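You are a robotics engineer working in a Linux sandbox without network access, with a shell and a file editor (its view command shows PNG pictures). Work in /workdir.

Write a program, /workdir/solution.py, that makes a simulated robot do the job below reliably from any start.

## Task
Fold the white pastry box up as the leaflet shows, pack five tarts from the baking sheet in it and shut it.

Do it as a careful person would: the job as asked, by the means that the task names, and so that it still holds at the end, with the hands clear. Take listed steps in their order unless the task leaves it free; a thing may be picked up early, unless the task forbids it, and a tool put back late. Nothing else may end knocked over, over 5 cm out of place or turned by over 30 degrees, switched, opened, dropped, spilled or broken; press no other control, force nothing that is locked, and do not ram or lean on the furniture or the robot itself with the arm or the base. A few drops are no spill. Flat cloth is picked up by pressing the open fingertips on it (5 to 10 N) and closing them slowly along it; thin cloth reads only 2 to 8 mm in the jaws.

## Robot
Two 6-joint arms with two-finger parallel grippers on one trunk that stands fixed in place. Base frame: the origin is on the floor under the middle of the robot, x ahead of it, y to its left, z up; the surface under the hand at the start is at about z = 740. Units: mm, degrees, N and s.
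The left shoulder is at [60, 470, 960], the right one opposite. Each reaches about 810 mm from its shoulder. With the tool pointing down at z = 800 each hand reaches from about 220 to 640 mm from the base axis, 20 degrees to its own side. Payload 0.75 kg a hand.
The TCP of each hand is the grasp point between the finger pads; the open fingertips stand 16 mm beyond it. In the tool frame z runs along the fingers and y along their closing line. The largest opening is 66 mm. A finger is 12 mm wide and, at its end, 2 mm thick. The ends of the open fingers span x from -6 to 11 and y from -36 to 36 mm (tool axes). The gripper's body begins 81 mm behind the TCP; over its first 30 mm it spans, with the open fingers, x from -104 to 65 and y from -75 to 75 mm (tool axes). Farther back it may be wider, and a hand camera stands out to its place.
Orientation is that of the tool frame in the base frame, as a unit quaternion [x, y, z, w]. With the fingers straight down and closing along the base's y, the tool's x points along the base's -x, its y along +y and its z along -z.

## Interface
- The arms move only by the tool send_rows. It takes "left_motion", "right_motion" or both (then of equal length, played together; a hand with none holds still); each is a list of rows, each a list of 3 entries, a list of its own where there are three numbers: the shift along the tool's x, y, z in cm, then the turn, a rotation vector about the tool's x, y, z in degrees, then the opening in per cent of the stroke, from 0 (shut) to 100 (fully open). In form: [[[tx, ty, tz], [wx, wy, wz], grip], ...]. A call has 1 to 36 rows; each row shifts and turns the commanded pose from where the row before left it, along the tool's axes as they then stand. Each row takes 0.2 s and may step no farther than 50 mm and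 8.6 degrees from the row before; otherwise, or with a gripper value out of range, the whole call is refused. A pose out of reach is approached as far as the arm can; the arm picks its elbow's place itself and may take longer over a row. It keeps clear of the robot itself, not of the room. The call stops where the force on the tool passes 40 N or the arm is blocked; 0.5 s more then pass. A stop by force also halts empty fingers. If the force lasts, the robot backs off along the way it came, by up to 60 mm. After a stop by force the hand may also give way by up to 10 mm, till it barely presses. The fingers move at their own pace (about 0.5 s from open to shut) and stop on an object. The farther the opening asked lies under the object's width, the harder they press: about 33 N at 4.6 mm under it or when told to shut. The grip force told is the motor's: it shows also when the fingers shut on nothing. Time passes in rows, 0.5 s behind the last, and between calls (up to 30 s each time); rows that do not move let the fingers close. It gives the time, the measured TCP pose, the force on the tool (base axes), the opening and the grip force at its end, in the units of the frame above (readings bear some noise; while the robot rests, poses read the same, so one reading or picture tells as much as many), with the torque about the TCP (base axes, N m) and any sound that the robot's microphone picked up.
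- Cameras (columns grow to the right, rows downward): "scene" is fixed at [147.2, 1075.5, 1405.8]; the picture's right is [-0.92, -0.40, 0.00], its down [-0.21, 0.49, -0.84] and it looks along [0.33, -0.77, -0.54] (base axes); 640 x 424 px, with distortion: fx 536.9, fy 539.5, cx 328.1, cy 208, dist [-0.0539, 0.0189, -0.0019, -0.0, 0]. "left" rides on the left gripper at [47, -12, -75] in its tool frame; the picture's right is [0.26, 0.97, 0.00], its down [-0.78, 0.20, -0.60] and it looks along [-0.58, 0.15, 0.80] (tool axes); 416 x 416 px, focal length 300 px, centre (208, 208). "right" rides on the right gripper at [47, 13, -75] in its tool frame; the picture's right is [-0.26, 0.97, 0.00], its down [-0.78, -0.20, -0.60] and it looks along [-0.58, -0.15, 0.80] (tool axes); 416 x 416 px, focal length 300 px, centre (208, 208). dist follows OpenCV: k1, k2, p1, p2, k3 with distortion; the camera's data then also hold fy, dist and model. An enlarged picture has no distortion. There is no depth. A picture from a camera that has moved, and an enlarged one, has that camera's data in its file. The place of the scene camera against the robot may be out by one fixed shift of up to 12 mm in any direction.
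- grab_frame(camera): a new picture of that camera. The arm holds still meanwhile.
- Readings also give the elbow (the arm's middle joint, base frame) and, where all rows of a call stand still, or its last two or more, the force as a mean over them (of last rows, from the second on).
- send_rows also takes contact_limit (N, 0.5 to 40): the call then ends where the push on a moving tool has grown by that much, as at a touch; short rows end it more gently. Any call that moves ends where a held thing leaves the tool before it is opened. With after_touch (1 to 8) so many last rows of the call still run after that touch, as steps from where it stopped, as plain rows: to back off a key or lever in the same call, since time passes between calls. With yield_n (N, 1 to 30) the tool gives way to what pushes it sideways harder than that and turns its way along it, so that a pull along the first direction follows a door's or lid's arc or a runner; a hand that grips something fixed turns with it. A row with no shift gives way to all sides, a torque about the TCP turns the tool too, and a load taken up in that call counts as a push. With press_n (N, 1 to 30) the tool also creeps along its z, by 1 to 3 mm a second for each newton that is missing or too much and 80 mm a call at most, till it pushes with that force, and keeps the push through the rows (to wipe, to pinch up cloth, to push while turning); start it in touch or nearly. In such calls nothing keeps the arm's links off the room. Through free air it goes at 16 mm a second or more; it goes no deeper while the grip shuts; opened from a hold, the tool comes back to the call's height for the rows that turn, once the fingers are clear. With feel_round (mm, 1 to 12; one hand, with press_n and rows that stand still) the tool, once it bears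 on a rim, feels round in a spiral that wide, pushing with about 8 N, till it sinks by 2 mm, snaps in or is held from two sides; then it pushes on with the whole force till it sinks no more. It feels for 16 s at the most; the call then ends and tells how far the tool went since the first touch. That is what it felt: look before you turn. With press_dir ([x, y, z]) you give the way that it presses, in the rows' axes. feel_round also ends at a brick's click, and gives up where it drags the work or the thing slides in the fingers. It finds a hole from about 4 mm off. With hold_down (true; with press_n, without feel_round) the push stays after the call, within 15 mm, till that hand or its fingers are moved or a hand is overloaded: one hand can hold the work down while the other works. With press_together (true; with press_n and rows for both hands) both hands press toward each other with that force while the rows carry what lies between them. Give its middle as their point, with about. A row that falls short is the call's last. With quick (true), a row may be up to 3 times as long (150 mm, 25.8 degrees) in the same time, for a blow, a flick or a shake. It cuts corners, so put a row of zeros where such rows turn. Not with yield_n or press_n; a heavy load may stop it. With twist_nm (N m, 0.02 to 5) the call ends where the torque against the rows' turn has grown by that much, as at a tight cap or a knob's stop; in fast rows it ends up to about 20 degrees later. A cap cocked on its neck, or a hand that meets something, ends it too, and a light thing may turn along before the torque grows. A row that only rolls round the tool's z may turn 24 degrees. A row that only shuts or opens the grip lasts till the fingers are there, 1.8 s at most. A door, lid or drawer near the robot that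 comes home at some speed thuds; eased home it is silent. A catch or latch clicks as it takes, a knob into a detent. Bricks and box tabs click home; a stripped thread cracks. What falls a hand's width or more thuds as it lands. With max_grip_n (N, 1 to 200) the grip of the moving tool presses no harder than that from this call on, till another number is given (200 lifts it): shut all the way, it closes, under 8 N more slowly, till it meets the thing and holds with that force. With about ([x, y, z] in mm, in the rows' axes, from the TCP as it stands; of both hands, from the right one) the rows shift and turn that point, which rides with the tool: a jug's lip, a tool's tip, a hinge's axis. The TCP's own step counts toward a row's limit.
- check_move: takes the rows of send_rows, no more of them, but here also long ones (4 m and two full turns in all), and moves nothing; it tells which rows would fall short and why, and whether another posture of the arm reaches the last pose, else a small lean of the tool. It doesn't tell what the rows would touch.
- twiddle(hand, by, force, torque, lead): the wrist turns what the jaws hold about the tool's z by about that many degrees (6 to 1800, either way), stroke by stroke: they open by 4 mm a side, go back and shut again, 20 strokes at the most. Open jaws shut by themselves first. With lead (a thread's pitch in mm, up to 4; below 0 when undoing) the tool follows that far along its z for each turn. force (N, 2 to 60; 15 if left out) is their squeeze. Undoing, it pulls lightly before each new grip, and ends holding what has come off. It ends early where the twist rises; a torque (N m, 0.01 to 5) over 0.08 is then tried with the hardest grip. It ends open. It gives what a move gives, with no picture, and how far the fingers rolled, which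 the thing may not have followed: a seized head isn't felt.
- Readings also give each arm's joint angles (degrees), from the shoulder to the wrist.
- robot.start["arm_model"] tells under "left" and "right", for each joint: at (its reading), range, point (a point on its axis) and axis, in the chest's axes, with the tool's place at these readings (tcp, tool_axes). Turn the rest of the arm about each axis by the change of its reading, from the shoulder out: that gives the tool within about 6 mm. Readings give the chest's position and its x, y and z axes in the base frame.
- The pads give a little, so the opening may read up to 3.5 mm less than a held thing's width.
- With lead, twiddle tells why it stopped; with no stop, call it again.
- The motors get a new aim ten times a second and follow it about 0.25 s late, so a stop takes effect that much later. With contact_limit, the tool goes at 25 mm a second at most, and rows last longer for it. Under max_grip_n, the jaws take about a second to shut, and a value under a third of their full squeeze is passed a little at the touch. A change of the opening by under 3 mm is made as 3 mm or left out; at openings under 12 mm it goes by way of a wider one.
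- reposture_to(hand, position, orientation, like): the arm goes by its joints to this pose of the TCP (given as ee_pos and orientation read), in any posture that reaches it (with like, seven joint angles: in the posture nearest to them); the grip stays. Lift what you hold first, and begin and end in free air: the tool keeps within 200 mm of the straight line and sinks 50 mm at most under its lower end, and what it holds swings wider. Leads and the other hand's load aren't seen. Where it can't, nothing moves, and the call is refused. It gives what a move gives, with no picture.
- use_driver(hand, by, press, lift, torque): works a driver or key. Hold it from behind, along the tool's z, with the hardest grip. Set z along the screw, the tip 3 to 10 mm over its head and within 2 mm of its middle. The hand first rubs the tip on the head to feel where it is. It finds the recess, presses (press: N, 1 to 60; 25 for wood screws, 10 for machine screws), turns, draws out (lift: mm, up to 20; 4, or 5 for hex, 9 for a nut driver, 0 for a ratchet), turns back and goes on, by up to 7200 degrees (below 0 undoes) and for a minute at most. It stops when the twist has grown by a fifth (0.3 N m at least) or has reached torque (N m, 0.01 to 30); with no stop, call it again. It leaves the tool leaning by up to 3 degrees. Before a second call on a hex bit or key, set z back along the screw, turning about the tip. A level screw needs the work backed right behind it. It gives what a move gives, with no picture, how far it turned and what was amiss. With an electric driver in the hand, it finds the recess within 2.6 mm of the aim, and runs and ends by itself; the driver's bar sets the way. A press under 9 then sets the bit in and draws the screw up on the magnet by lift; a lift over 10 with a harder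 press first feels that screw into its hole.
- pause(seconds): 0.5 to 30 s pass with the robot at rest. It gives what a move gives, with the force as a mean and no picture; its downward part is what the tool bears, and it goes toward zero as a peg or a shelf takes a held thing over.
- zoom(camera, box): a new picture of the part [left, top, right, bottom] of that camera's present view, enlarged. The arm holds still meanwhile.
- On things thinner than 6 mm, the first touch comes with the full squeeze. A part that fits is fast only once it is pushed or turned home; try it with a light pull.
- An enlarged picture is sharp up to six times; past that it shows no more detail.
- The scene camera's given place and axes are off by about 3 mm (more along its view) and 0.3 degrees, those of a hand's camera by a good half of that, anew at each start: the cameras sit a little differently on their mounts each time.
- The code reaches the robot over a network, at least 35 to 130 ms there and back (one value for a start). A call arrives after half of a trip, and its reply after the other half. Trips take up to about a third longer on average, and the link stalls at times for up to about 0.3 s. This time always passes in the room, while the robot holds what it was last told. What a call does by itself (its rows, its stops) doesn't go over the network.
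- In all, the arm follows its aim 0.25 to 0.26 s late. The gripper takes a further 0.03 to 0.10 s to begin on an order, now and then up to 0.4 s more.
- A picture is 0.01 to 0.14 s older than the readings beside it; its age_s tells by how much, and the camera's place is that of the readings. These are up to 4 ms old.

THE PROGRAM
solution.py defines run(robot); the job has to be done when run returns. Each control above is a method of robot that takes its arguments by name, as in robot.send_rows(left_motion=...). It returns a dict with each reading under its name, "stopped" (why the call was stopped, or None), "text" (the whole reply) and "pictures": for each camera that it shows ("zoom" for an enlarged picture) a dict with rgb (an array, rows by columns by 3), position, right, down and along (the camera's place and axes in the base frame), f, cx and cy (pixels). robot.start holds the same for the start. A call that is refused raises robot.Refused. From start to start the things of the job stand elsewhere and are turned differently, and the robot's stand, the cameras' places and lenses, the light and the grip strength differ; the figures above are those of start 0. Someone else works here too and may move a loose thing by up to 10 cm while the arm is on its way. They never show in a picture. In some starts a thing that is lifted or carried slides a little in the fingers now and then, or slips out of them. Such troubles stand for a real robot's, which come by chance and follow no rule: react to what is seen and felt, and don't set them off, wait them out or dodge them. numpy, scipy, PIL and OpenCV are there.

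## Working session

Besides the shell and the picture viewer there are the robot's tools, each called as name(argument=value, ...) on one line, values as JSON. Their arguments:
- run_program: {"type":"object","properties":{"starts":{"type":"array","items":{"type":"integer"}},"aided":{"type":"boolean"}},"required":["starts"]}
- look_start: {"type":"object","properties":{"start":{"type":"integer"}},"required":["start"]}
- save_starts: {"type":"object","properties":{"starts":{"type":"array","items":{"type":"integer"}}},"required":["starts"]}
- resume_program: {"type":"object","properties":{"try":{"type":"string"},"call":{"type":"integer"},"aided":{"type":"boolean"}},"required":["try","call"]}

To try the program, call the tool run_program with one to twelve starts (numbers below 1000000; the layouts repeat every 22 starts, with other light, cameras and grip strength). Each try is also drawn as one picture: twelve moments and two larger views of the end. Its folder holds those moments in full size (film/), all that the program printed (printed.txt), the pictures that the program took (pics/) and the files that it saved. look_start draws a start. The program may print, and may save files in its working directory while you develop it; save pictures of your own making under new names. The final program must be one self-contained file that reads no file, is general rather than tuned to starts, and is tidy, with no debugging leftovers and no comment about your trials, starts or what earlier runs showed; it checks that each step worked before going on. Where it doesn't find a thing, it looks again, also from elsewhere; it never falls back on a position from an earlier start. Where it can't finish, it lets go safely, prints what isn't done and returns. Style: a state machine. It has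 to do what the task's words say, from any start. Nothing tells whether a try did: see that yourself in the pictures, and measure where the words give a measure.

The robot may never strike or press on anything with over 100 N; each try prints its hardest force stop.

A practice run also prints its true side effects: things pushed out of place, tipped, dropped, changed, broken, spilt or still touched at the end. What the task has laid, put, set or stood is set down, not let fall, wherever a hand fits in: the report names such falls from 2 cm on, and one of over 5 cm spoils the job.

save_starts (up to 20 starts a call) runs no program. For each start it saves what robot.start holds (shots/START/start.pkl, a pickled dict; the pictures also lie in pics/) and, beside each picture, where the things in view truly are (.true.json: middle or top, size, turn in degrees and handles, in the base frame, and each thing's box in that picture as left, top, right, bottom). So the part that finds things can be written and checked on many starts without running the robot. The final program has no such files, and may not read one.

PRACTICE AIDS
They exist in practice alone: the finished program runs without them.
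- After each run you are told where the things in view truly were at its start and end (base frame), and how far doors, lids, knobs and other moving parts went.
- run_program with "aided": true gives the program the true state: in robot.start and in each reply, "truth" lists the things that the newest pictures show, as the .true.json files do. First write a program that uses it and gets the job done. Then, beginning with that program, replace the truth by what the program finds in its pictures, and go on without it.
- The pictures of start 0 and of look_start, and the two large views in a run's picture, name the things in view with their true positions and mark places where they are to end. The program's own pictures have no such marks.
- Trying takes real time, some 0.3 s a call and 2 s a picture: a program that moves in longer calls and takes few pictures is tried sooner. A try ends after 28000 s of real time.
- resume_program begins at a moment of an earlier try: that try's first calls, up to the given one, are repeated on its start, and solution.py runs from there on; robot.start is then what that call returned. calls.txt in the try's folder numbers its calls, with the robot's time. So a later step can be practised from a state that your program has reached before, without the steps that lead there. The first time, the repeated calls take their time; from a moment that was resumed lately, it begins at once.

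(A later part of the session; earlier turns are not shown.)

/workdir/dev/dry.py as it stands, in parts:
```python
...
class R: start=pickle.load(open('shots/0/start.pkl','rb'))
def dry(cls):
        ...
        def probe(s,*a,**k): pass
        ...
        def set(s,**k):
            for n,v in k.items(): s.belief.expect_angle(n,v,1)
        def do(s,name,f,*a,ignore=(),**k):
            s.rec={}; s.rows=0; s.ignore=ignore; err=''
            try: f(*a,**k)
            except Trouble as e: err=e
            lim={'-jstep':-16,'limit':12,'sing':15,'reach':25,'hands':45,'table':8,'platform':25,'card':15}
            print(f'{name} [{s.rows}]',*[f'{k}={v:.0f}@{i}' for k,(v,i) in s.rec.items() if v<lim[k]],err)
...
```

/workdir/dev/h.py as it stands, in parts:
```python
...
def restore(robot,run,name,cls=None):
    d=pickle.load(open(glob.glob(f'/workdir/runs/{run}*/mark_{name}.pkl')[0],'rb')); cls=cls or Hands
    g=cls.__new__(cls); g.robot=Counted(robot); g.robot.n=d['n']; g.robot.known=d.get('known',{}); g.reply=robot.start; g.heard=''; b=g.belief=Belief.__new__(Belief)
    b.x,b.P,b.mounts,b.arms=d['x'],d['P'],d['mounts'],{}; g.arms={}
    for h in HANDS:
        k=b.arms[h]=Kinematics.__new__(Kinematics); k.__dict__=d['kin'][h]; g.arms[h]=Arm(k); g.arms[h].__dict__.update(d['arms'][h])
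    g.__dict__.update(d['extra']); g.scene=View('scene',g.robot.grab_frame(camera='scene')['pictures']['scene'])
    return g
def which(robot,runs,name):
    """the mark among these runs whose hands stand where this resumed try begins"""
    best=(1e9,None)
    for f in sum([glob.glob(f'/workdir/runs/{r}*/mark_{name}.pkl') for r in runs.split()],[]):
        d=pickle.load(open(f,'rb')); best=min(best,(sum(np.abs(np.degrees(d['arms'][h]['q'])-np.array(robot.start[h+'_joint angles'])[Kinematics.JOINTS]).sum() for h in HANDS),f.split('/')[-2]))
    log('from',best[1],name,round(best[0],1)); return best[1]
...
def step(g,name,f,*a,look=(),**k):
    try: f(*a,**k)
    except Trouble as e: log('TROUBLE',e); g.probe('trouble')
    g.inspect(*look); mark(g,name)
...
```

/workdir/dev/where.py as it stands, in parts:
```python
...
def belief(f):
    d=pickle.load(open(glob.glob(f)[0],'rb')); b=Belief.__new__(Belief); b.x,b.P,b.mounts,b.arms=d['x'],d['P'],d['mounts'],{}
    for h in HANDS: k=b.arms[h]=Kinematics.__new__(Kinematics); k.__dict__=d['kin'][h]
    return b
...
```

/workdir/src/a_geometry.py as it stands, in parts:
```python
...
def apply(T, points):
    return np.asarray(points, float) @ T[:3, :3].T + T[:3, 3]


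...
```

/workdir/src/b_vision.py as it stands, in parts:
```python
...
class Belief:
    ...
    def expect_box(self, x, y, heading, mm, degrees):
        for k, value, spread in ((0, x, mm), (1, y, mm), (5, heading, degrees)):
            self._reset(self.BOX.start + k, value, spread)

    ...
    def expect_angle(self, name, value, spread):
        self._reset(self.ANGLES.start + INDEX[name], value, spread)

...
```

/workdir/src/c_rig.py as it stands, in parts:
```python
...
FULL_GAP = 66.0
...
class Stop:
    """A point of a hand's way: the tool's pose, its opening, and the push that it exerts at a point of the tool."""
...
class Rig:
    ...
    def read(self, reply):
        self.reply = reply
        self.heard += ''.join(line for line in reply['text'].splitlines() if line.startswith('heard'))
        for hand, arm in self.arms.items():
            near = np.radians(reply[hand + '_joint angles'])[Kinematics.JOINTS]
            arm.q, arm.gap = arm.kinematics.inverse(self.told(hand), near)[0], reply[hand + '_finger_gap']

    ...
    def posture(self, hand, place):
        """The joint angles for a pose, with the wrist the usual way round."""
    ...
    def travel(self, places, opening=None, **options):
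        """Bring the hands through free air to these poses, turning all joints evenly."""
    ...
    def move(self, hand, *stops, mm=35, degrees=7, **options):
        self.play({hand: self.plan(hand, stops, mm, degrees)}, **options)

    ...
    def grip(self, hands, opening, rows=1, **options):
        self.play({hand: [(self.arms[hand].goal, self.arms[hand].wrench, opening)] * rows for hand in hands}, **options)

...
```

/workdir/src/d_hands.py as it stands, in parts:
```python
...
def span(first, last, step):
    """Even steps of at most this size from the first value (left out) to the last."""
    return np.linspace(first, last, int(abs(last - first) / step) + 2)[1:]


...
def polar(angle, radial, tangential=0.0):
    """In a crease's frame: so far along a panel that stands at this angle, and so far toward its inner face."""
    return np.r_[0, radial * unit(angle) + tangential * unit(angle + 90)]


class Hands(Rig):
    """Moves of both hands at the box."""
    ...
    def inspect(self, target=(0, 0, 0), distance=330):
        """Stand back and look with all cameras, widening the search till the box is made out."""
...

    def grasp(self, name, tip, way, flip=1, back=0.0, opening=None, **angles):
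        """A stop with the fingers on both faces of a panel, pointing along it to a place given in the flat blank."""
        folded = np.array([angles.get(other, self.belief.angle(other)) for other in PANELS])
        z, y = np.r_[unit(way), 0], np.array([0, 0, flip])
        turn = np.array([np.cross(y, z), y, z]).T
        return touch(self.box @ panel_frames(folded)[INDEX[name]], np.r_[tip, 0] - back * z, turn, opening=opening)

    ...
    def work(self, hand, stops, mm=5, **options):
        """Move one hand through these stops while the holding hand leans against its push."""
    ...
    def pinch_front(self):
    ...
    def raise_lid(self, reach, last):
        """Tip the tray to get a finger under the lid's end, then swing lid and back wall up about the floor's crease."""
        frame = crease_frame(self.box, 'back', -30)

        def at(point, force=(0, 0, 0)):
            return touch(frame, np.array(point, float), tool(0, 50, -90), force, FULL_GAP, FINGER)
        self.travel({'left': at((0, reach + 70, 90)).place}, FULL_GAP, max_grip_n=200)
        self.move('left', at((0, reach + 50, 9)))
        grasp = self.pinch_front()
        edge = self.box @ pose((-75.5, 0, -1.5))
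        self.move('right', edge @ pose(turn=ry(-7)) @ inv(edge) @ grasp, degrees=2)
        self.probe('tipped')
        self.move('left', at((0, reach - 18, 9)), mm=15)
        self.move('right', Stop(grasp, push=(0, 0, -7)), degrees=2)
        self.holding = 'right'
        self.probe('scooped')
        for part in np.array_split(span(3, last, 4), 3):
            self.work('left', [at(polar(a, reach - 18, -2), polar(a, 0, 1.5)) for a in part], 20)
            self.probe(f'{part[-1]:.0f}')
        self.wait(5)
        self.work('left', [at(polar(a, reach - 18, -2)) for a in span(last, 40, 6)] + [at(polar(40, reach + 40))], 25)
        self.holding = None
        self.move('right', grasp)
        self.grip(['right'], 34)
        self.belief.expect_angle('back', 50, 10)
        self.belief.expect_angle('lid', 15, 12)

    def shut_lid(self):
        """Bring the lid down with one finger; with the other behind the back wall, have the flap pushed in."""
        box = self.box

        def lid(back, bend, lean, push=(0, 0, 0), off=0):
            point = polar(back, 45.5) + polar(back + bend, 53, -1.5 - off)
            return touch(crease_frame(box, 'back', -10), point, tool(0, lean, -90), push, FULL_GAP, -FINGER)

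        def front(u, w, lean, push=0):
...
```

```bash
cd /workdir; cat dev/h.py dev/calib.py dev/e26.py dev/b.sh dev/dry.py dev/d1.py dev/d2.py dev/sheet.py
```

```text
# ---- dev harness
import pickle, time, os, glob, traceback
np.set_printoptions(precision=1,suppress=True,linewidth=220)
def log(*a):
    with open('log.txt','a') as f: print(*a,file=f)
class Counted:
    def __init__(s,r): s.r=r; s.n=0; s.start=r.start; s.Refused=r.Refused; s.truth=[]; s.known={}; G[0]=s
    def __getattr__(s,k):
        def f(**kw):
            out=getattr(s.r,k)(**kw); s.n+=1
            if out.get('pictures') and 'truth' in out:
                s.truth=out['truth']; s.known.update({t['name']:t for t in s.truth})
            snd=[l for l in out.get('text','').split('\n') if not l.startswith(('left_','right_','clock','chest','taken','stops so far')) and 'allow a turn' not in l]
            if snd and k not in('zoom','grab_frame'): log('   >>',s.n,str(snd)[:230])
            return out
        return f
TN={'sideL':'left side','sideR':'right side','earFL':'left front ear','earFR':'right front ear','earBL':'left back ear','earBR':'right back ear','front':'front wall','top':'wall top','inner':'inner wall','back':'back wall','lid':'lid','flap':'lid flap','wingL':'left lid wing','wingR':'right lid wing'}
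def tang(g,n): return g.robot.known.get('white pastry box '+TN[n],{}).get('now',0)
def tbox(g):
    t=g.robot.known.get('white pastry box'); return f"[{t['centre'][0]:.0f},{t['centre'][1]:.0f},{t['yaw']+90:.0f}"+(f",tilt{t['tilt']}]" if t['tilt'] else ']') if t else '[?]'
def tstr(g,names=TN): return tbox(g)+' '+' '.join(f'{n}={tang(g,n):.0f}' for n in names if abs(tang(g,n))>1.5)
def bstr(g):
    b=g.belief
    return f"box{b.x[b.BOX][[0,1,5]].round()}{tbox(g)} "+' '.join(f'{n}={tang(g,n):.0f}'+(f'(seen {b.angle(n):.0f}{"" if b.sure(n) else "?"})' if abs(b.angle(n)-tang(g,n))>3 or not b.sure(n) else '') for n in TN if max(abs(b.angle(n)),abs(tang(g,n)))>2.5)
_survey=Belief.survey; NPIC=[0]; G=[None]
def overlay(b,shots,h=480):
    ims=[]
    for v,q in shots:
        k=h/v.size[1]; im=cv2.resize((255*(v.rgb/255)**.8).astype(np.uint8),None,fx=k,fy=k,interpolation=cv2.INTER_AREA); _,p,t,o,c=v.edges(b._seen_box(v,q,b.x),b.angles)
        for px in v.pixels(p): cv2.circle(im,tuple(int(a) for a in (px+.5)*k),1,(255,0,0),-1)
        ims.append(im[:h])
    return np.hstack(ims)[...,::-1]
def survey(s,shots):
    NPIC[0]+=1
    if len(shots)>1: pickle.dump(dict(x=s.x.copy(),P=s.P.copy(),mounts=s.mounts,kin={h:k.__dict__ for h,k in s.arms.items()},known=G[0].known,shots=[(v.camera,dict(rgb=v.rgb,position=v.told[:3,3],right=v.told[:3,0],down=v.told[:3,1],along=v.told[:3,2],f=v.focal[0],fy=v.focal[1],cx=v.centre[0]+.5,cy=v.centre[1]+.5),q) for v,q in shots]),open(f'survey{NPIC[0]:03d}.pkl','wb'))
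    n=_survey(s,shots); cv2.imwrite(f'fit{NPIC[0]:03d}.jpg',overlay(s,shots))
    if n<len(shots): log(f'   survey {NPIC[0]}: {n} of {len(shots)} fit')
    return n
Belief.survey=survey
def mark(g,name):
    b=g.belief; r=g.robot
    pickle.dump(dict(n=r.n,known=r.known,x=b.x,P=b.P,mounts=b.mounts,kin={h:k.__dict__ for h,k in b.arms.items()},arms={h:{k:v for k,v in a.__dict__.items() if k!='kinematics'} for h,a in g.arms.items()},extra={k:v for k,v in g.__dict__.items() if k not in('robot','belief','arms','reply','scene')}),open(f'mark_{name}.pkl','wb'))
    log(f'MARK {name} call {r.n} t={g.reply["clock"]:.0f}',bstr(g))
def restore(robot,run,name,cls=None):
    d=pickle.load(open(glob.glob(f'/workdir/runs/{run}*/mark_{name}.pkl')[0],'rb')); cls=cls or Hands
    g=cls.__new__(cls); g.robot=Counted(robot); g.robot.n=d['n']; g.robot.known=d.get('known',{}); g.reply=robot.start; g.heard=''; b=g.belief=Belief.__new__(Belief)
    b.x,b.P,b.mounts,b.arms=d['x'],d['P'],d['mounts'],{}; g.arms={}
    for h in HANDS:
        k=b.arms[h]=Kinematics.__new__(Kinematics); k.__dict__=d['kin'][h]; g.arms[h]=Arm(k); g.arms[h].__dict__.update(d['arms'][h])
    g.__dict__.update(d['extra']); g.scene=View('scene',g.robot.grab_frame(camera='scene')['pictures']['scene'])
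    return g
def which(robot,runs,name):
    """the mark among these runs whose hands stand where this resumed try begins"""
    best=(1e9,None)
    for f in sum([glob.glob(f'/workdir/runs/{r}*/mark_{name}.pkl') for r in runs.split()],[]):
        d=pickle.load(open(f,'rb')); best=min(best,(sum(np.abs(np.degrees(d['arms'][h]['q'])-np.array(robot.start[h+'_joint angles'])[Kinematics.JOINTS]).sum() for h in HANDS),f.split('/')[-2]))
    log('from',best[1],name,round(best[0],1)); return best[1]
def shot(g,tag,pt=(0,0,30),w=170):
    v=g.close_up(apply(g.box,pt),w)[0]
    im=(255*(v.rgb/255)**.7).astype(np.uint8); NPIC[0]+=1; cv2.putText(im,f'{NPIC[0]} {tag}',(5,20),0,.6,(255,255,0),2)
    cv2.imwrite(f'snap{NPIC[0]:03d}.jpg',im[...,::-1])
LAST={}; SHOT=[True]
def probe(g,tag,**k):
    if SHOT[0]: shot(g,tag,**k)
    g.robot.grab_frame(camera='scene')
    Bi=inv(g.box); o=[]
    for h in HANDS:
        a=g.arms[h]
        if g.at(h)[2,3]<860 or np.abs(a.wrench).max()>0: o.append(f"{h[0]}:lag{apply(Bi@g.bound_for(h),(2,0,16))-apply(Bi@g.at(h),(2,0,16))} F{np.array(g.reply[h+'_wrist_force']).round()} g{a.gap:.0f}")
    ch=[n for n in TN if abs(tang(g,n)-LAST.get(n,0))>2.5]; LAST.update({n:tang(g,n) for n in ch})
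    log(f'  {NPIC[0]}',tag,tbox(g),*[f'{n}={tang(g,n):.0f}' for n in ch],*o)
Hands.probe=probe
def step(g,name,f,*a,look=(),**k):
    try: f(*a,**k)
    except Trouble as e: log('TROUBLE',e); g.probe('trouble')
    g.inspect(*look); mark(g,name)
def guarded(f):
    def run(robot):
        try: f(robot)
        except Exception: log(traceback.format_exc()[-700:])
    return run
def keep(g,hand,name):
    v,q=g.view(hand); pickle.dump(dict(pic=dict(rgb=v.rgb,position=v.told[:3,3],right=v.told[:3,0],down=v.told[:3,1],along=v.told[:3,2],f=v.focal[0],cx=208,cy=208),camera=g.belief.camera_pose(v,q),truth=g.robot.truth,gap=g.arms[hand].gap,hand=hand),open(f'keep_{name}.pkl','wb'))
_read=Rig.read
def read(g,reply):
    _read(g,reply)
    with open('tele.pkl','ab') as f:
        for h,a in g.arms.items(): pickle.dump(dict(n=G[0].n,h=h,q=a.q,goal=a.goal,aim=a.kinematics.inverse(a.aim,a.q)[0],w=a.wrench,F=np.r_[reply[h+'_wrist_force'],reply[h+'_ft_torque']],J=a.kinematics.jacobian(a.q)[1],stopped=reply['stopped']),f)
Rig.read=read
PARK={'left':pose([300,400,980],tool(-20)),'right':pose([330,-250,980],tool(20))}
def calib(g):
    b=g.belief; v=View('scene',g.robot.start['pictures']['scene']); p,sc=find_blank(v,v.told)
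    b.expect_box(*p,8,3); b.survey([(v,None)])
    g.swing('right',PARK['right']); g.swing('left',g.viewpoint('left',tool(-20),apply(b.box_pose(),(0,0,0)),300))
    for h,views in (('left',[(-20,0,0,(0,0),300),(20,20,180,(-40,40),220),(-60,10,-60,(120,-40),230),(-100,15,-100,(0,-60),230),(30,20,-90,(-20,-20),250),(0,0,0,(0,-60),170)]),
                    ('right',[(75,25,70,(0,-40),380),(30,30,70,(60,-80),260),(120,25,70,(-30,-60),280),(75,15,70,(-30,-110),260)])):
        for yaw,lean,tw,t,d in views:
            T=g.viewpoint(h,tool(yaw,lean,tw),apply(b.box_pose(),(*t,0)),d)
            try: g.move(h,T,mm=42,degrees=7.5)
            except Trouble as e: log(e); continue
            f=g.look(h)
            if not f: log(h,'no fit')
        g.move(h,PARK[h])
def park(g):
    g.move('right',g.viewpoint('right',tool(45,-15,45),np.array([440,-130,745.]),370)); keep(g,'right','over')
    t=g.robot.known['baking sheet']; S=pose((*t['centre'][:2],740),rz(t['yaw'])); tarts=np.array([x['centre'] for x in g.robot.truth if x['name']=='tart'])
    g.move('right',g.viewpoint('right',tool(45,-10,45),S[:3,3],300)); keep(g,'right','sheet')
    corners=apply(S,[(a*85,b*125,0) for a in (1,-1) for b in (1,-1)]); shift=np.array([400-S[0,3],min(0,-215-corners[:,1].max()),0])
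    best=(-1e9,)
    for n,(a,b) in ((0,(83,0)),(0,(83,39)),(0,(83,-39)),(180,(-83,0)),(180,(-83,39)),(180,(-83,-39)),(90,(0,123)),(-90,(0,-123))):
        inner=apply(S,np.r_[np.array([a,b])-12*unit(n),0]); room=np.linalg.norm(tarts[:,:2]-inner[:2],axis=1).min()
        best=max(best,(min(room,48)*10-apply(S,(a,b,0))[1],n,a,b))
    _,n,a,b=best; yaw=(n+t['yaw']+90-30+90)%180-90+30; turn=tool(yaw); p=apply(S,(a,b,5)); W=np.eye(4); log('sheet',t['centre'],t['yaw'],'grip',a,b,'yaw',yaw,'shift',shift)
    g.move('right',touch(W,p+(0,0,70),turn,opening=26),touch(W,p+(0,0,15),turn),max_grip_n=200); g.settle('right')
    g.move('right',touch(W,p,turn),touch(W,p,turn,(0,0,-4)),mm=4); g.grip(['right'],0,2); g.probe('rim',pt=apply(inv(g.box),p))
    g.move('right',touch(W,p,turn),touch(W,p+shift,turn),mm=12); g.probe('parked',pt=apply(inv(g.box),p+shift)); g.grip(['right'],20)
    g.move('right',touch(W,p+shift+(0,0,80),turn),g.viewpoint('right',tool(10,-10,10),S[:3,3]+shift,300)); keep(g,'right','parked'); t=g.robot.known['baking sheet']; log('sheet',t['centre'],t['yaw'])
    g.move('right',PARK['right'])
@guarded
def run(robot):
    g=restore(robot,which(robot,'053','rolled'),'rolled')
    for name, angle in (('front', 90), ('top', 84), ('inner', 96)): g.belief.expect_angle(name, angle, 2)
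    g.belief.doubt_box(5,2); g.inspect(); log(bstr(g))
    g.seat_front(); step(g,'near',g.carry,275,10,0,look=[(130,0,0)])
    Hands.probe=lambda g,t: probe(g,t,pt=(185,0,30),w=170)
    for h in HANDS:
        n='wing'+h[0].upper(); step(g,n,g.fold_over,h,n,185,36.7,163,120,look=[(130,0,0)])
    step(g,'turned',g.carry,370,-115,90,look=[(130,0,0)])
    step(g,'flap',g.fold_over,'left','flap',0,37.2,88,115,look=[(130,0,0)])
    Hands.probe=lambda g,t: probe(g,t,pt=(100,0,80),w=260)
    step(g,'raised',g.raise_lid,183,110,look=[(60,0,60)])
#!/bin/bash
cd /workdir; cat src/[a-d]_* dev/h.py dev/calib.py $(for f in "$@"; do echo dev/$f.py; done) > solution.py; python -m py_compile solution.py
import pickle,sys,glob,numpy as np
from scipy.spatial import cKDTree
exec(''.join(open(f).read() for f in sorted(glob.glob('src/[a-f]_*')))); np.set_printoptions(precision=0,suppress=True,linewidth=200)
def boxpts(x,y,z,d=7):
    a=[np.linspace(*r,max(2,int(abs(r[1]-r[0])/d)+1)) for r in (x,y,z)]; P=np.stack(np.meshgrid(*a,indexing='ij'),-1); m=np.ones(P.shape[:3],bool); m[1:-1,1:-1,1:-1]=0; return P[m]
BODY=np.vstack([boxpts((-25,25),(-75,75),(-103,-81)),boxpts((25,65),(-26,26),(-98,-74)),boxpts((-110,-62),(-23,23),(-142,-97)),boxpts((-62,-30),(-18,18),(-140,-108)),boxpts((-33,25),(-30,30),(-135,-103)),boxpts((-36,36),(-36,36),(-225,-135),10)])
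def finger():
    o=[]
    for z in np.arange(16,-82,-5.):
        d=16-z; th=min(2.5+.4*d,30); x0=max(-3-.48*d,-35); x1=min(7+.25*d+(8 if d>62 else 0),30)
        if d>78: x0,x1=-20,20
        o+=[(x,y,z) for x in np.linspace(x0,x1,max(3,int((x1-x0)/6))) for y in (0,th)]+[(x,th/2,z) for x in (x0,x1)]
    return np.array(o)
FP=finger()
def cloud(g,h,q,gap,skip=0):
    T=g.belief.tool_pose(h,q); f=FP[FP[:,2]<=16-skip]+(0,gap/2,0); _,pts,_=g.belief.arms[h].chain(q); w=apply(T,(0,0,-200)); e=pts[2]+(pts[3]-pts[2])*0; d=(w-e)/np.linalg.norm(w-e); a=np.cross(d,(0,0,1)); a/=np.linalg.norm(a); b=np.cross(a,d)
    arm=[w-d*s+32*(a*c+b*n) for s in range(-20,260,14) for c,n in map(unit,range(0,360,30))]
    return np.vstack([apply(T,np.vstack([BODY,f,f*(1,-1,1)])),arm])
PP=[(np.argwhere(m[::3,::3])[:,::-1]*3-MASK_ORIGIN) for m in MASKS]
class R: start=pickle.load(open('shots/0/start.pkl','rb'))
def dry(cls):
    class D(cls):
        def __init__(s):
            cls.__init__(s,R); s.rec={}; s.rows=0
            for a in s.arms.values(): a.gap=66
        def note(s,k,v,info=''):
            if k not in s.rec or v<s.rec[k][0]: s.rec[k]=(v,f'{s.rows}{info}')
        def play(s,plans,**o):
            for k in range(max(map(len,plans.values()))):
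                s.rows+=1
                for h,rows in plans.items():
                    a=s.arms[h]; q,a.wrench,a.opening=rows[min(k,len(rows)-1)]; s.note('-jstep',-np.degrees(np.abs(q-a.q).max()),h[0]); a.q=a.goal=q; a.gap=a.opening
                    m=np.degrees(np.minimum(q-a.kinematics.limits[:,0],a.kinematics.limits[:,1]-q)); s.note('limit',m.min(),f'{h[0]}j{m.argmin()}'); s.note('sing',abs(np.degrees(q[4])),h[0]+str(np.degrees(q)))
                    s.note('reach',612-np.linalg.norm(apply(s.at(h),(0,0,-200))-(60,470*SIGN[h],960)),h[0])
                C={h:cloud(s,h,a.q,a.opening,25) for h,a in s.arms.items()}
                d=cKDTree(C['left']).query(C['right'],distance_upper_bound=150)[0]; p=C['right'][d.argmin()]; s.note('hands',d.min(),f"b{apply(inv(s.box),p)}l{apply(inv(s.at('left')),p)}r{apply(inv(s.at('right')),p)}".replace('.','').replace('  ',' '))
                fr=s.box@panel_frames(s.belief.angles)
                for h in plans:
                    c=C[h]; s.note('table',c[:,2].min()-740,h[0]); s.note('platform',np.hypot(np.maximum(c[:,0]-182,0),np.maximum(c[:,2]-833,0)).min(),h[0]); t=cKDTree(c)
                    for i,n in enumerate(PANELS):
                        if n not in s.ignore: s.note('card',t.query(apply(fr[i],np.c_[PP[i],np.zeros(len(PP[i]))]),distance_upper_bound=60)[0].min()-1.5,h[0]+n)
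        ignore=()
        def settle(s,*a,**k): pass
        def wait(s,t): s.rows+=int(t*5)
        def probe(s,*a,**k): pass
        def look(s,h): return True
        def view(s,h): pass
        def close_up(s,*a): pass
        def swing(s,h,T): a=s.arms[h]; a.q=a.goal=s.posture(h,T)
        def set(s,**k):
            for n,v in k.items(): s.belief.expect_angle(n,v,1)
        def do(s,name,f,*a,ignore=(),**k):
            s.rec={}; s.rows=0; s.ignore=ignore; err=''
            try: f(*a,**k)
            except Trouble as e: err=e
            lim={'-jstep':-16,'limit':12,'sing':15,'reach':25,'hands':45,'table':8,'platform':25,'card':15}
            print(f'{name} [{s.rows}]',*[f'{k}={v:.0f}@{i}' for k,(v,i) in s.rec.items() if v<lim[k]],err)
    g=D(); g.belief.survey=lambda shots:3; g.belief.expect_box(375,40,0,1,1); g.swing('left',pose([300,400,980],tool(-20))); g.swing('right',pose([330,-250,980],tool(20))); return g
def best_hold(g,hand,f,us,vs,states=({},),leans=(10,18,26,34),yaws=range(-180,180,30),towards=(45,65,85,105),top=5,fixed=()):
    """search holder poses against the sweep of the other hand during f (run with a dummy hold)"""
    sweep=[]; hold,play=g.hold,g.play; on=[0]; saved=g.belief.x.copy()
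    def h2(*a,**k): on[0]=1
    def p2(plans,**o):
        play(plans,**o); a=OTHER[hand]
        if list(plans)==[hand]: on[0]=0
        if on[0] and a in plans: sweep.extend(cloud(g,a,q,op)[::2] for q,w,op in plans[a][::2])
    g.aside(hand); g.hold,g.play=h2,p2; g.ignore=PANELS; f(); g.hold,g.play=hold,play; T=cKDTree(np.vstack(sweep)); card=[]
    for st in states:
        g.belief.x=saved.copy(); g.set(**st); fr=g.box@panel_frames(g.belief.angles); card+=[apply(fr[i],np.c_[PP[i],np.zeros(len(PP[i]))]) for i in range(1,len(PANELS)) if list(PANELS)[i] not in fixed]
    g.belief.x=saved; card=np.vstack(card); Cd=cKDTree(card[card[:,2]>748]); out=[]; Fx=cKDTree(np.vstack([apply(fr[INDEX[n]],np.c_[PP[INDEX[n]],np.zeros(len(PP[INDEX[n]]))]) for n in fixed]+[np.zeros((1,3))]))
    for u in us:
     for v in vs:
      for lean in leans:
       for tw in towards:
        for yaw in yaws:
            try: q=g.posture(hand,touch(g.box,np.array([u,v,2.]),tool(yaw,lean,-tw*SIGN[hand])).place)
            except Trouble: continue
            k=g.arms[hand].kinematics; m=np.degrees(np.minimum(q-k.limits[:,0],k.limits[:,1]-q)).min()
            if m<6 or q[4]<.3: continue
            c=cloud(g,hand,q,0); dh=T.query(c,distance_upper_bound=90)[0].min(); dc=Cd.query(c,distance_upper_bound=60)[0].min()-1.5
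            df=Fx.query(c,distance_upper_bound=60)[0].min()-1.5; out.append((round(min(dh,1.3*dc,4*df),1),'fixed',round(min(df,60)),u,v,lean,yaw,-tw*SIGN[hand],'hand',round(min(dh,90)),'card',round(min(dc,60)),'lim',round(m)))
    for o in sorted(out,reverse=True)[:top]: print('   ',*o)
exec(open('dev/dry.py').read())
T=('floor','front','top','inner','sideR','earFR')
for pin,lean in ((60,36),(60,42),(70,38)):
    g=dry(Hands); g.belief.expect_box(370,-115,90,1,1); g.inspect()
    g.set(sideL=90,sideR=90,earFL=90,earFR=90,earBL=90,earBR=90,front=90,top=90,inner=90,wingL=100,wingR=100)
    g.do('flap',g.fold_over,'left','flap',0,37.2,88,pin,lean,ignore=('flap','lid')); g.set(flap=48); g.do('look',g.inspect,(130,0,0))
g.do('raise',g.raise_lid,183,110,ignore=T+('lid','flap')); g.set(back=50,lid=14); g.do('look',g.inspect,(60,0,60))
g.do('shut',g.shut_lid,ignore=('lid','flap','back','wingL','wingR','front','top','inner'))
exec(open('dev/dry.py').read())
g=dry(Hands); g.belief.expect_box(426,12,0,1,1); g.do('look',g.inspect)
g.set(sideL=90,sideR=90,earFL=90,earFR=90,earBL=90,earBR=90,front=49)
best_hold(g,'right',lambda:g.roll_front(12,26),(15,25,35,45),(-35,-22,-10,5),leans=(16,22,28),yaws=range(-180,-20,20),towards=(65,85,105,125),top=12,states=[dict(front=90,top=t,inner=12) for t in (0,20,35,50)],fixed=('sideL','sideR','earBL','earBR'))
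import sys,glob,cv2,numpy as np
# sheet.py run pattern cols width [indices]
d=sorted(glob.glob(f'runs/{sys.argv[1]}*'))[-1]; fs=sorted(glob.glob(f'{d}/{sys.argv[2]}*.jpg'),key=lambda f:int(''.join(c for c in f.split('/')[-1] if c.isdigit()))); c=int(sys.argv[3]); w=int(sys.argv[4])
if len(sys.argv)>5:
    keep=[int(x) for x in sys.argv[5:]]; fs=[f for f in fs if int(''.join(c for c in f.split('/')[-1] if c.isdigit())) in keep]
ims=[cv2.imread(f) for f in fs]; ims=[cv2.resize(i,(w,int(i.shape[0]*w/i.shape[1])),interpolation=cv2.INTER_AREA) for i in ims]; h=max(i.shape[0] for i in ims)
W=np.zeros((h*((len(ims)+c-1)//c),w*c,3),np.uint8)
for k,(i,f) in enumerate(zip(ims,fs)):
    if 'fit' in f.split('/')[-1]: cv2.putText(i,f.split('/')[-1][3:-4],(5,15),0,.5,(0,255,255),1)
    W[k//c*h:k//c*h+i.shape[0],k%c*w:k%c*w+w]=i
cv2.imwrite('dev/v.png',W)
```

View /workdir/dev/leaf.png

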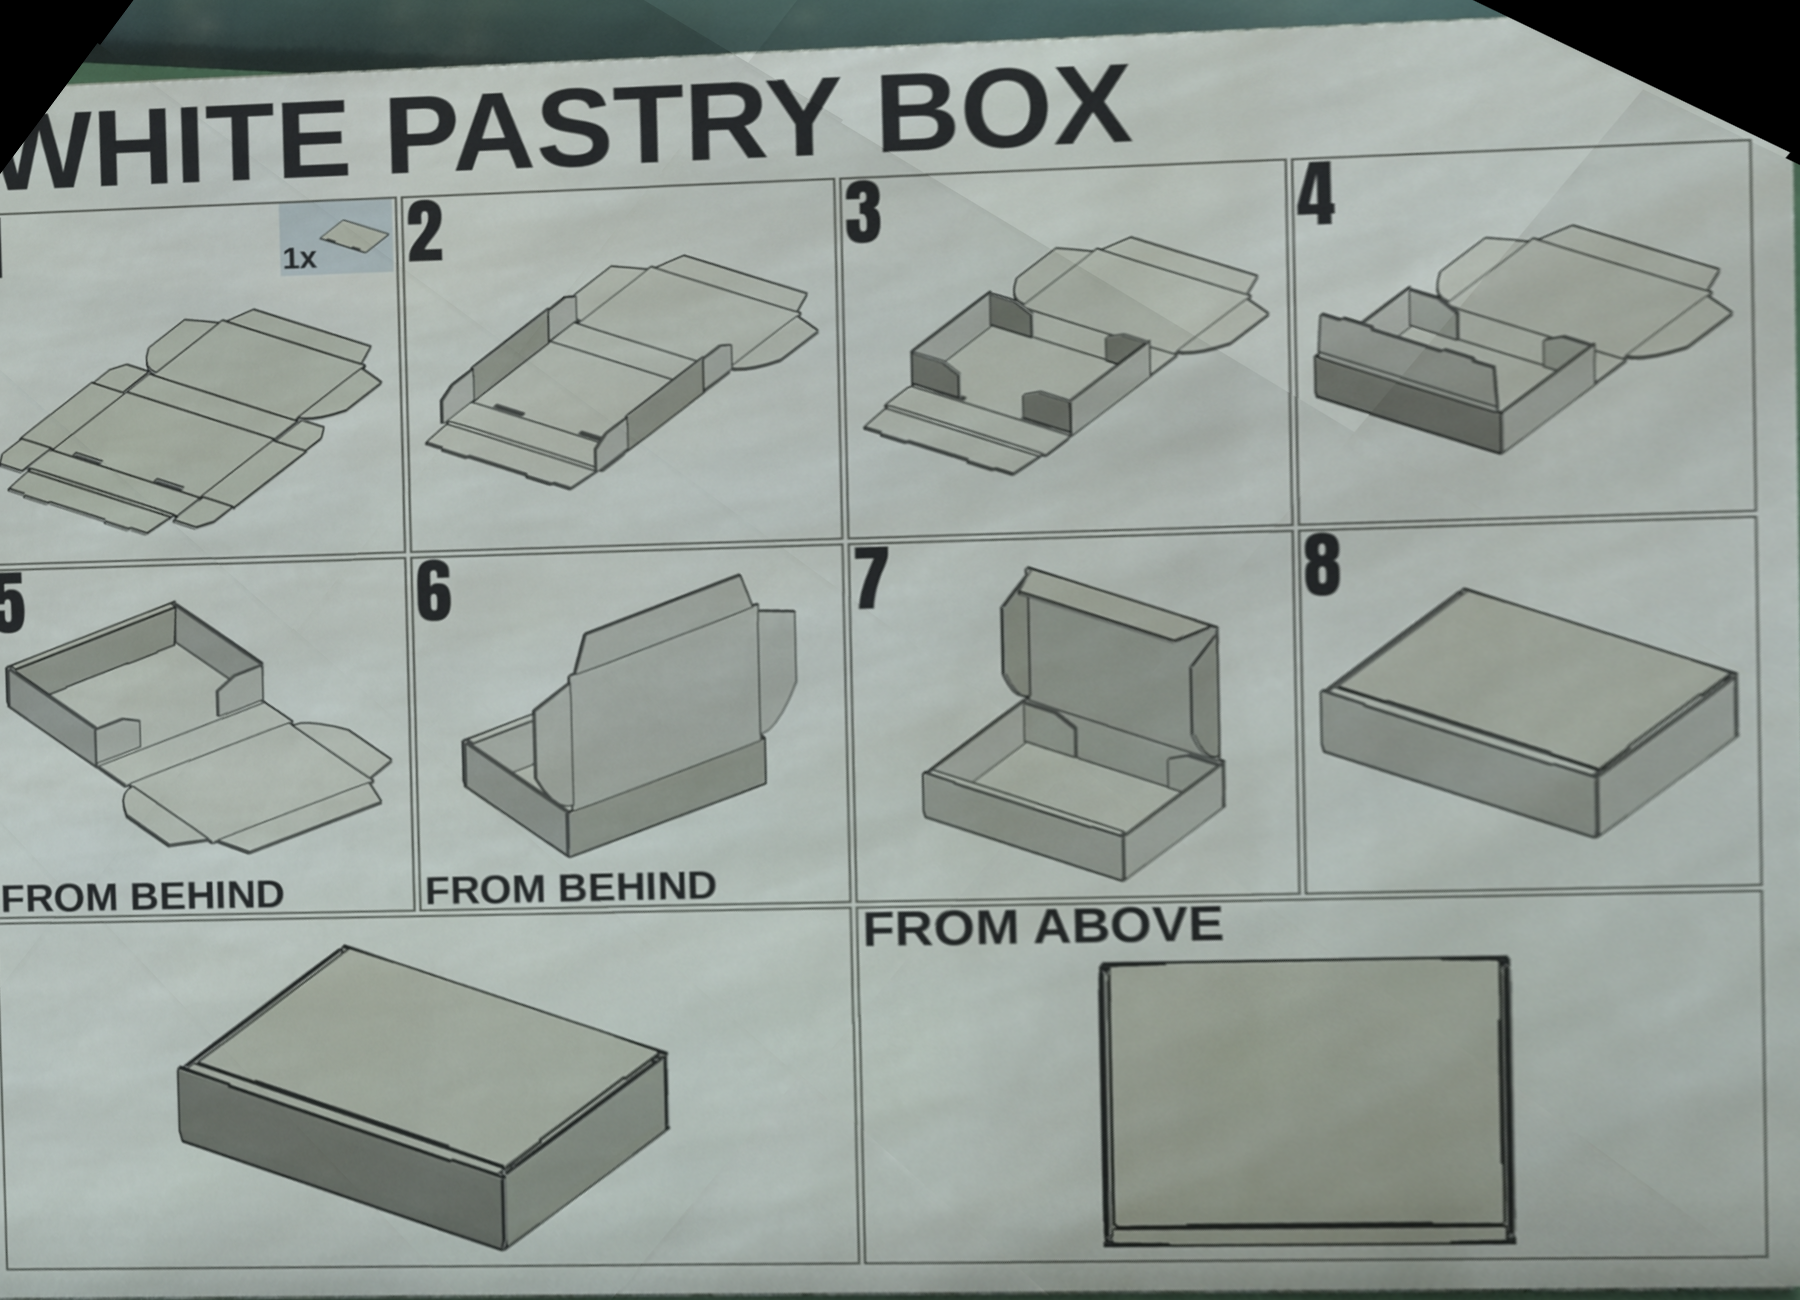

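```bash
cd /workdir; cat runs/054*/log.txt | cut -c1-260 | tail -45; ls runs/054*/ | head -80 | tr '\n' ' '; nproc; free -g
```

```text
from 053_start15 rolled 0.6
box[433.   8.   2.][429,10,2] sideL=90 sideR=90 earFL=90 earFR=90 earBL=87 earBR=87 front=89 top=81 inner=98
  2 seated [429,10,2] sideL=90 sideR=90 earFL=90 earFR=90 earBL=87 earBR=87 front=90 top=89 inner=90 r:lag[-1.9  0.4 -0.3] F[-0. -0. 27.] g0
MARK near call 311 t=465 box[275.  10.  -0.][271,12,0] sideL=90 sideR=90 earFL=90 earFR=90 earBL=87 earBR=87 front=89 top=90(seen 83) inner=90(seen 96)
  4 poked [274,15,-2] wingL=24 l:lag[-0.4  1.5 -3.9] F[ 11. -11.  -4.] g66 r:lag[-0.5  2.7  1.2] F[ 0. -1. 21.] g0
  5 under [274,15,-2] l:lag[ 1.4  0.1 -0.4] F[-6.  4.  5.] g66 r:lag[-0.4  2.7  1.1] F[ 1. -0. 20.] g0
  6 over [274,15,-2] wingL=172 l:lag[ 2.8 -1.3  8.9] F[-1.  4. 11.] g65 r:lag[-0.5  2.7  1.2] F[ 3. -0. 20.] g0
MARK wingL call 339 t=516 box[267.   5.  -3.][263,7,-3] sideL=89 sideR=90 earFL=90 earFR=90 earBL=87 earBR=87 front=89 top=90(seen 83) inner=90(seen 96) wingL=172(seen 101)
  8 poked [264,6,-2] wingL=102 wingR=29 l:lag[ 1.2 -2.9  2.3] F[ 4. -3. 17.] g0 r:lag[-1.8 -2.  -3. ] F[12. 10. -4.] g66
  9 under [264,6,-2] l:lag[ 1.2 -3.   2.4] F[ 4. -3. 18.] g0 r:lag[ 1.3 -0.7  0.2] F[-8. -5.  4.] g66
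  10 over [264,6,-2] wingR=172 l:lag[ 1.1 -2.9  2.6] F[ 5. -0. 19.] g0 r:lag[1.9 0.7 8.2] F[-4. -7. 13.] g65
MARK wingR call 367 t=567 box[258.  11.  -1.][254,13,-1] sideL=89 sideR=90 earFL=90 earFR=90 earBL=87 earBR=87 front=89 top=89(seen 83) inner=90(seen 96) wingL=102 wingR=102
MARK turned call 385 t=592 box[ 369. -114.   90.][365,-113,90] sideL=89 sideR=90 earFL=90 earFR=90 earBL=87 earBR=87 front=89 top=89(seen 84) inner=90(seen 96) wingL=102 wingR=102
  13 poked [363,-114,90] wingR=102 l:lag[-0.5  0.5 -1.4] F[ 8. -8. -4.] g66 r:lag[ 1.5 -0.2  1.3] F[ 2.  2. 16.] g0
  14 under [363,-114,90] l:lag[-0.8 -2.7 -0. ] F[-6.  3.  4.] g66 r:lag[ 1.6 -0.2  1.2] F[ 2.  3. 17.] g0
  15 over [363,-114,90] l:lag[ 9.9 -7.9 -6.3] F[-2.  2. -2.] g66 r:lag[ 1.5 -0.3  1.3] F[ 3. -1. 18.] g0
MARK flap call 414 t=634 box[ 361. -129.   91.][356,-128,91] sideL=89 sideR=90 earFL=90 earFR=90 earBL=87 earBR=87 front=89 top=89(seen 84) inner=90(seen 95) wingL=102 wingR=102
  17 tipped [356,-126,91,tilt7] l:lag[-0.1 -1.8 -0.5] F[-3.  2.  3.] g66 r:lag[-1.6 -0.2  1. ] F[ 7.  6. -6.] g8
  18 scooped [356,-128,90] back=7 lid=6 l:lag[-0.6 -1.9 -0.3] F[-4.  4.  4.] g66 r:lag[ 0.7 -0.5  1.4] F[-6. -7.  9.] g8
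  19 39 [357,-128,90,tilt1] back=28 lid=12 l:lag[ 0.7 -1.9 -1.4] F[ 1.  0. -7.] g66 r:lag[ 0.4 -0.2  1.5] F[-2. -4. 11.] g8
  20 74 [357,-127,90,tilt2] back=64 l:lag[-0.  -2.  -1.5] F[-7.  8. -0.] g66 r:lag[-0.   0.1  1.5] F[-4. -6.  8.] g8
  21 110 [357,-127,90,tilt1] earBL=90 earBR=90 back=91 lid=24 l:lag[-1.   0.8 -1.1] F[-9. 14. -0.] g66 r:lag[-0.4  0.2  1.5] F[-5. -6.  8.] g8
   survey 22: 2 of 3 fit
MARK raised call 445 t=676 box[ 349. -141.  102.][345,-140,102] sideL=89 sideR=90 earFL=90 earFR=90 earBL=88 earBR=88 front=89 top=89(seen 84) inner=90(seen 95) back=44 lid=10 wingL=102 wingR=102
calls.txt film film.png fit001.jpg fit003.jpg fit007.jpg fit011.jpg fit012.jpg fit016.jpg fit022.jpg log.txt mark_flap.pkl mark_near.pkl mark_raised.pkl mark_turned.pkl mark_wingL.pkl mark_wingR.pkl pics printed.txt snap002.jpg snap004.jpg snap005.jpg snap006.jpg snap008.jpg snap009.jpg snap010.jpg snap013.jpg snap014.jpg snap015.jpg snap017.jpg snap018.jpg snap019.jpg snap020.jpg snap021.jpg solution.py survey001.pkl survey003.pkl survey007.pkl survey011.pkl survey012.pkl survey016.pkl survey022.pkl tele.pkl 2
               total        used        free      shared  buff/cache   available
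Mem:               3           0           3           0           0           3
Swap:              0           0           0
```

```bash
cd /workdir
python - <<'E'
s=open('src/d_hands.py').read()
s=s.replace("def grasp(self, name, tip, way, flip=1, back=0.0, opening=None, **angles):","def grasp(self, name, tip, way, flip=1, off=0.0, opening=None, **angles):").replace("np.r_[tip, 0] - back * z, turn","np.r_[tip, 0] - off * z, turn")
s=s.replace('''    def shut_lid(self):''','''    def fold_flap(self):
        """Pinch the flap in the air and turn it about its crease while the other hand holds the tray."""
        def at(back, lid, flap, off=0, opening=None):
            return self.grasp('flap', (266, 10), 180, -1, off, opening, back=back, lid=lid, flap=flap)
        now = np.array([self.belief.angle(name) for name in ('back', 'lid', 'flap')])
        folded, rest = np.array([26, 14, 95]), np.array([44, 14, 45])
        self.travel({'left': at(*now, 70).place}, FULL_GAP, max_grip_n=200)
        grasp = self.pinch_front()
        self.move('right', Stop(grasp, push=(0, 0, -7)))
        self.move('left', at(*now), mm=15)
        self.grip(['left'], 0, 2)
        self.probe('pinched')
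        self.move('left', *[at(*step) for step in np.linspace(now, folded, 20)])
        self.probe('folded')
        self.move('left', *[at(*step) for step in np.linspace(folded, rest, 12)])
        self.grip(['left'], FULL_GAP)
        self.move('left', at(*rest, 60))
        self.move('right', grasp)
        self.grip(['right'], 34)
        for name, angle in zip(('back', 'lid', 'flap'), rest):
            self.belief.expect_angle(name, angle, 10)

    def shut_lid(self):''')
s=s.replace("""        for part in np.array_split(span(3, last, 4), 3):
            self.work('left', [at(polar(a, reach - 18, -2), polar(a, 0, 1.5)) for a in part], 20)
            self.probe(f'{part[-1]:.0f}')
""","""        self.work('left', [at(polar(a, reach - 18, -2), polar(a, 0, 1.5)) for a in span(3, last, 4)], 20)
        self.probe('raised')
""")
open('src/d_hands.py','w').write(s)
E
cat > dev/d1.py <<'E'
exec(open('dev/dry.py').read())
T=('floor','front','top','inner','sideR','earFR')
g=dry(Hands); g.belief.expect_box(370,-115,90,1,1); g.inspect()
g.set(sideL=90,sideR=90,earFL=90,earFR=90,earBL=90,earBR=90,front=90,top=90,inner=90,wingL=100,wingR=100)
g.do('raise',g.raise_lid,220,110,ignore=T+('lid','flap')); g.set(back=46,lid=12); g.do('look',g.inspect,(60,0,60))
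g.do('flap',g.fold_flap,ignore=T+('lid','flap')); g.set(back=46,lid=12,flap=48); g.do('look',g.inspect,(60,0,60))
g.do('shut',g.shut_lid,ignore=('lid','flap','back','wingL','wingR','front','top','inner'))
E
python dev/d1.py
```

```text
raise [121] hands=20@77b[-34 -3 259]l[ 29 -45  4]r[ -36  36 -225] card=6@36rearFL 
look [23] card=12@1rfront 
flap [40] card=6@29rearFL the left hand does not reach [362.  88. 868.]
look [25] card=1@1rtop 
shut [140] 
```

```bash
cd /workdir; cat > dev/d3.py <<'E'
exec(open('dev/dry.py').read())
g=dry(Hands); print(np.degrees(g.arms['left'].kinematics.limits).T)
for x,y in ((370,-115),(370,-60),(330,-60)):
  g.belief.expect_box(x,y,90,1,1)
  for way in (180,160,200):
    o=[]
    for back,lid,flap in ((46,12,0),(36,13,45),(26,14,80),(26,14,95),(15,10,95)):
        T=g.grasp('flap',(266,10),way,-1,0,None,back=back,lid=lid,flap=flap).place
        try: q=g.posture('left',T); o.append(str(np.degrees(q))+f"{np.linalg.norm(apply(T,(0,0,-200))-(60,470,960)):.0f}")
        except Trouble: o.append(f"X{np.linalg.norm(apply(T,(0,0,-200))-(60,470,960)):.0f}")
    print(x,y,way,*o)
E
python dev/d3.py
```

```text
[[-175. -104.    2. -175. -105. -175.]
 [ 175.   70.  178.  175.  126.  175.]]
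370 -115 180 [ 44.  19. 100.  34.  44.  22.]434 [53. 33. 73. -2. 77. 53.]519 [ 58.  51.  50. -16. 104.  57.]571 X607 [ 56.  49.  62. -16.  95.  59.]548
370 -115 160 [38. 30. 83. 40. 69. 17.]490 [47. 44. 55. 12. 97. 47.]561 X606 X638 [ 50.  61.  41.  -2. 114.  55.]586
370 -115 200 [ 52.  13. 111.   6.  19.  53.]388 [ 60.  26.  88. -22.  61.  69.]476 [ 64.  42.  70. -31.  87.  65.]529 [ 66.  54.  54. -37. 104.  59.]565 [ 63.  42.  78. -32.  80.  69.]505
370 -60 180 [ 38.  13. 109.  37.  44.  13.]400 [49. 25. 87. -3. 71. 50.]478 [ 54.  40.  71. -17.  94.  57.]526 [ 57.  52.  56. -24. 111.  57.]560 [ 53.  40.  79. -18.  86.  58.]503
370 -60 160 [33. 25. 93. 40. 70. 10.]459 [42. 35. 72. 11. 91. 42.]524 [ 48.  50.  54.  -4. 111.  53.]565 X595 [ 46.  50.  63.  -5. 103.  52.]545
370 -60 200 [ 46.   6. 121.  19.  17.  35.]348 [ 56.  18. 101. -23.  56.  68.]431 [ 61.  33.  86. -32.  80.  67.]480 [ 64.  43.  75. -37.  95.  63.]515 [ 60.  34.  93. -34.  72.  71.]456
330 -60 180 [ 42.   8. 116.  38.  40.  15.]371 [53. 20. 94. -3. 69. 54.]454 [ 58.  36.  79. -15.  92.  61.]504 [ 61.  47.  65. -21. 108.  62.]539 [ 57.  36.  86. -16.  84.  62.]480
330 -60 160 [ 36.  19. 102.  42.  65.  10.]427 [46. 30. 81. 12. 86. 44.]496 [ 51.  44.  66.  -2. 106.  56.]539 [ 54.  55.  51.  -8. 122.  61.]570 [49. 44. 74. -3. 98. 55.]518
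330 -60 200 [ 52.   2. 127.   9.  15.  49.]324 [ 61.  15. 106. -24.  56.  73.]411 [ 66.  30.  92. -31.  80.  72.]463 [ 68.  40.  80. -35.  95.  68.]499 [ 64.  31.  99. -32.  72.  75.]438
```

```bash
cd /workdir; sed -i "s/(266, 10), 180, -1/(266, 10), 194, -1/; s/np.array(\[26, 14, 95\]), np.array(\[44, 14, 45\])/np.array([22, 10, 95]), np.array([42, 12, 45])/" src/d_hands.py; sed -i "s/g.raise_lid,220,110/g.raise_lid,205,106/" dev/d1.py; python dev/d1.py
cat > dev/e27.py <<'E'
@guarded
def run(robot):
    g=restore(robot,which(robot,'054','turned'),'turned')
    Hands.probe=lambda g,t: probe(g,t,pt=(90,0,70),w=230)
    step(g,'raised',g.raise_lid,205,106,look=[(60,0,60)])
    step(g,'flap',g.fold_flap,look=[(60,0,60)])
    Hands.probe=lambda g,t: probe(g,t,pt=(0,0,60),w=190)
    step(g,'shut',g.shut_lid)
E
dev/b.sh e27
```

```text
raise [120] hands=31@76b[-34 -3 259]l[ 29 -64 11]r[ -36  36 -225] card=6@36rearFL 
look [23] card=12@1rfront 
flap [79] card=-1@60lwingL 
look [23] card=12@1rfront 
shut [140] 
```

resume_program(try="054_start15", call=385, aided=true)

```text
start 15: the program ran to its end; ended at 720 s after 113 calls; force stops 0; side effects: tart sheet was pushed out of place; picture: runs/055_start15/film.png
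truly, at the start (base frame, mm): white pastry box middle [338.0, 277.0, 741.0], turned -87.0 degrees; tart middle [497.0, -5.0, 753.0], turned 136.0 degrees; white pastry box inside top [339.0, 277.0, 743.0], turned -87.0 degrees; tart middle [357.0, -37.0, 753.0], turned -104.0 degrees; tart middle [387.0, -121.0, 753.0], turned -64.0 degrees; tart middle [412.0, 21.0, 753.0], turned 176.0 degrees; tart middle [442.0, -63.0, 753.0], turned -144.0 degrees; baking sheet middle [413.0, -35.0, 744.0], turned 136.0 degrees; white pastry box right side middle [345.0, 156.0, 741.0], turned to 0.0 degrees (shut 90.0, open 0.0); white pastry box back wall middle [434.0, 283.0, 741.0], turned to -0.0 degrees (shut 90.0, open 0.0); white pastry box front wall middle [241.0, 272.0, 741.0], turned to -0.0 degrees (shut 90.0, open 0.0); white pastry box right back ear middle [441.0, 162.0, 741.0], turned to 0.0 degrees (shut 90.0, open 0.0); white pastry box right front ear middle [246.0, 150.0, 741.0], turned to -0.0 degrees (shut 90.0, open 0.0); white pastry box wall top middle [215.0, 270.0, 741.0], turned to -0.0 degrees (shut 90.0, open 0.0); white pastry box inner wall middle [190.0, 269.0, 741.0], turned to 0.0 degrees (shut 90.0, open 0.0); white pastry box left side middle [330.0, 399.0, 741.0], turned to 0.0 degrees (shut 90.0, open 0.0)
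truly, at the end (base frame, mm): white pastry box middle [360.0, -111.0, 785.0], turned 1.0 degrees; tart middle [480.0, -332.0, 753.0], turned 137.0 degrees; white pastry box inside top [360.0, -109.0, 785.0], turned 1.0 degrees; tart middle [340.0, -365.0, 753.0], turned -103.0 degrees; tart middle [372.0, -449.0, 753.0], turned -63.0 degrees; tart middle [394.0, -307.0, 753.0], turned 177.0 degrees; tart middle [426.0, -391.0, 753.0], turned -143.0 degrees; white pastry box front wall middle [360.0, -158.0, 847.0], turned to 89.3 degrees (shut 90.0, open 0.0); white pastry box left front ear middle [289.0, -156.0, 846.0], turned to 89.6 degrees (shut 90.0, open 0.0); white pastry box wall top middle [360.0, -142.0, 864.0], turned to 88.6 degrees (shut 90.0, open 0.0); white pastry box inner wall middle [360.0, -152.0, 844.0], turned to 90.5 degrees (shut 90.0, open 0.0); white pastry box left side middle [260.0, -99.0, 804.0], turned to 89.3 degrees (shut 90.0, open 0.0); white pastry box right front ear middle [431.0, -154.0, 845.0], turned to 89.6 degrees (shut 90.0, open 0.0); white pastry box left back ear middle [285.0, -40.0, 761.0], turned to 87.1 degrees (shut 90.0, open 0.0); baking sheet middle [397.0, -362.0, 744.0], turned 137.0 degrees; white pastry box right side middle [459.0, -97.0, 804.0], turned to 90.0 degrees (shut 90.0, open 0.0)
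truly, parts that move: white pastry box right side turns from 90 (shut) to 0 (open) degrees: 0 at the start, 0 to 90.1 on the way, 90 at the end; white pastry box back wall turns from 90 (shut) to 0 (open) degrees: -0 at the start, -0.2 to 90.6 on the way, 36.2 at the end; white pastry box front wall turns from 90 (shut) to 0 (open) degrees: -0 at the start, -0 to 90.5 on the way, 89.3 at the end; white pastry box right back ear turns from 90 (shut) to 0 (open) degrees: 0 at the start, 0 to 90 on the way, 86.9 at the end; white pastry box right front ear turns from 90 (shut) to 0 (open) degrees: -0 at the start, -0 to 89.6 on the way, 89.6 at the end; white pastry box wall top turns from 90 (shut) to 0 (open) degrees: -0 at the start, -0 to 90.3 on the way, 88.6 at the end; white pastry box inner wall turns from 90 (shut) to 0 (open) degrees: 0 at the start, 0 to 97.6 on the way, 90.5 at the end; white pastry box left side turns from 90 (shut) to 0 (open) degrees: 0 at the start, 0 to 89.5 on the way, 89.3 at the end
```

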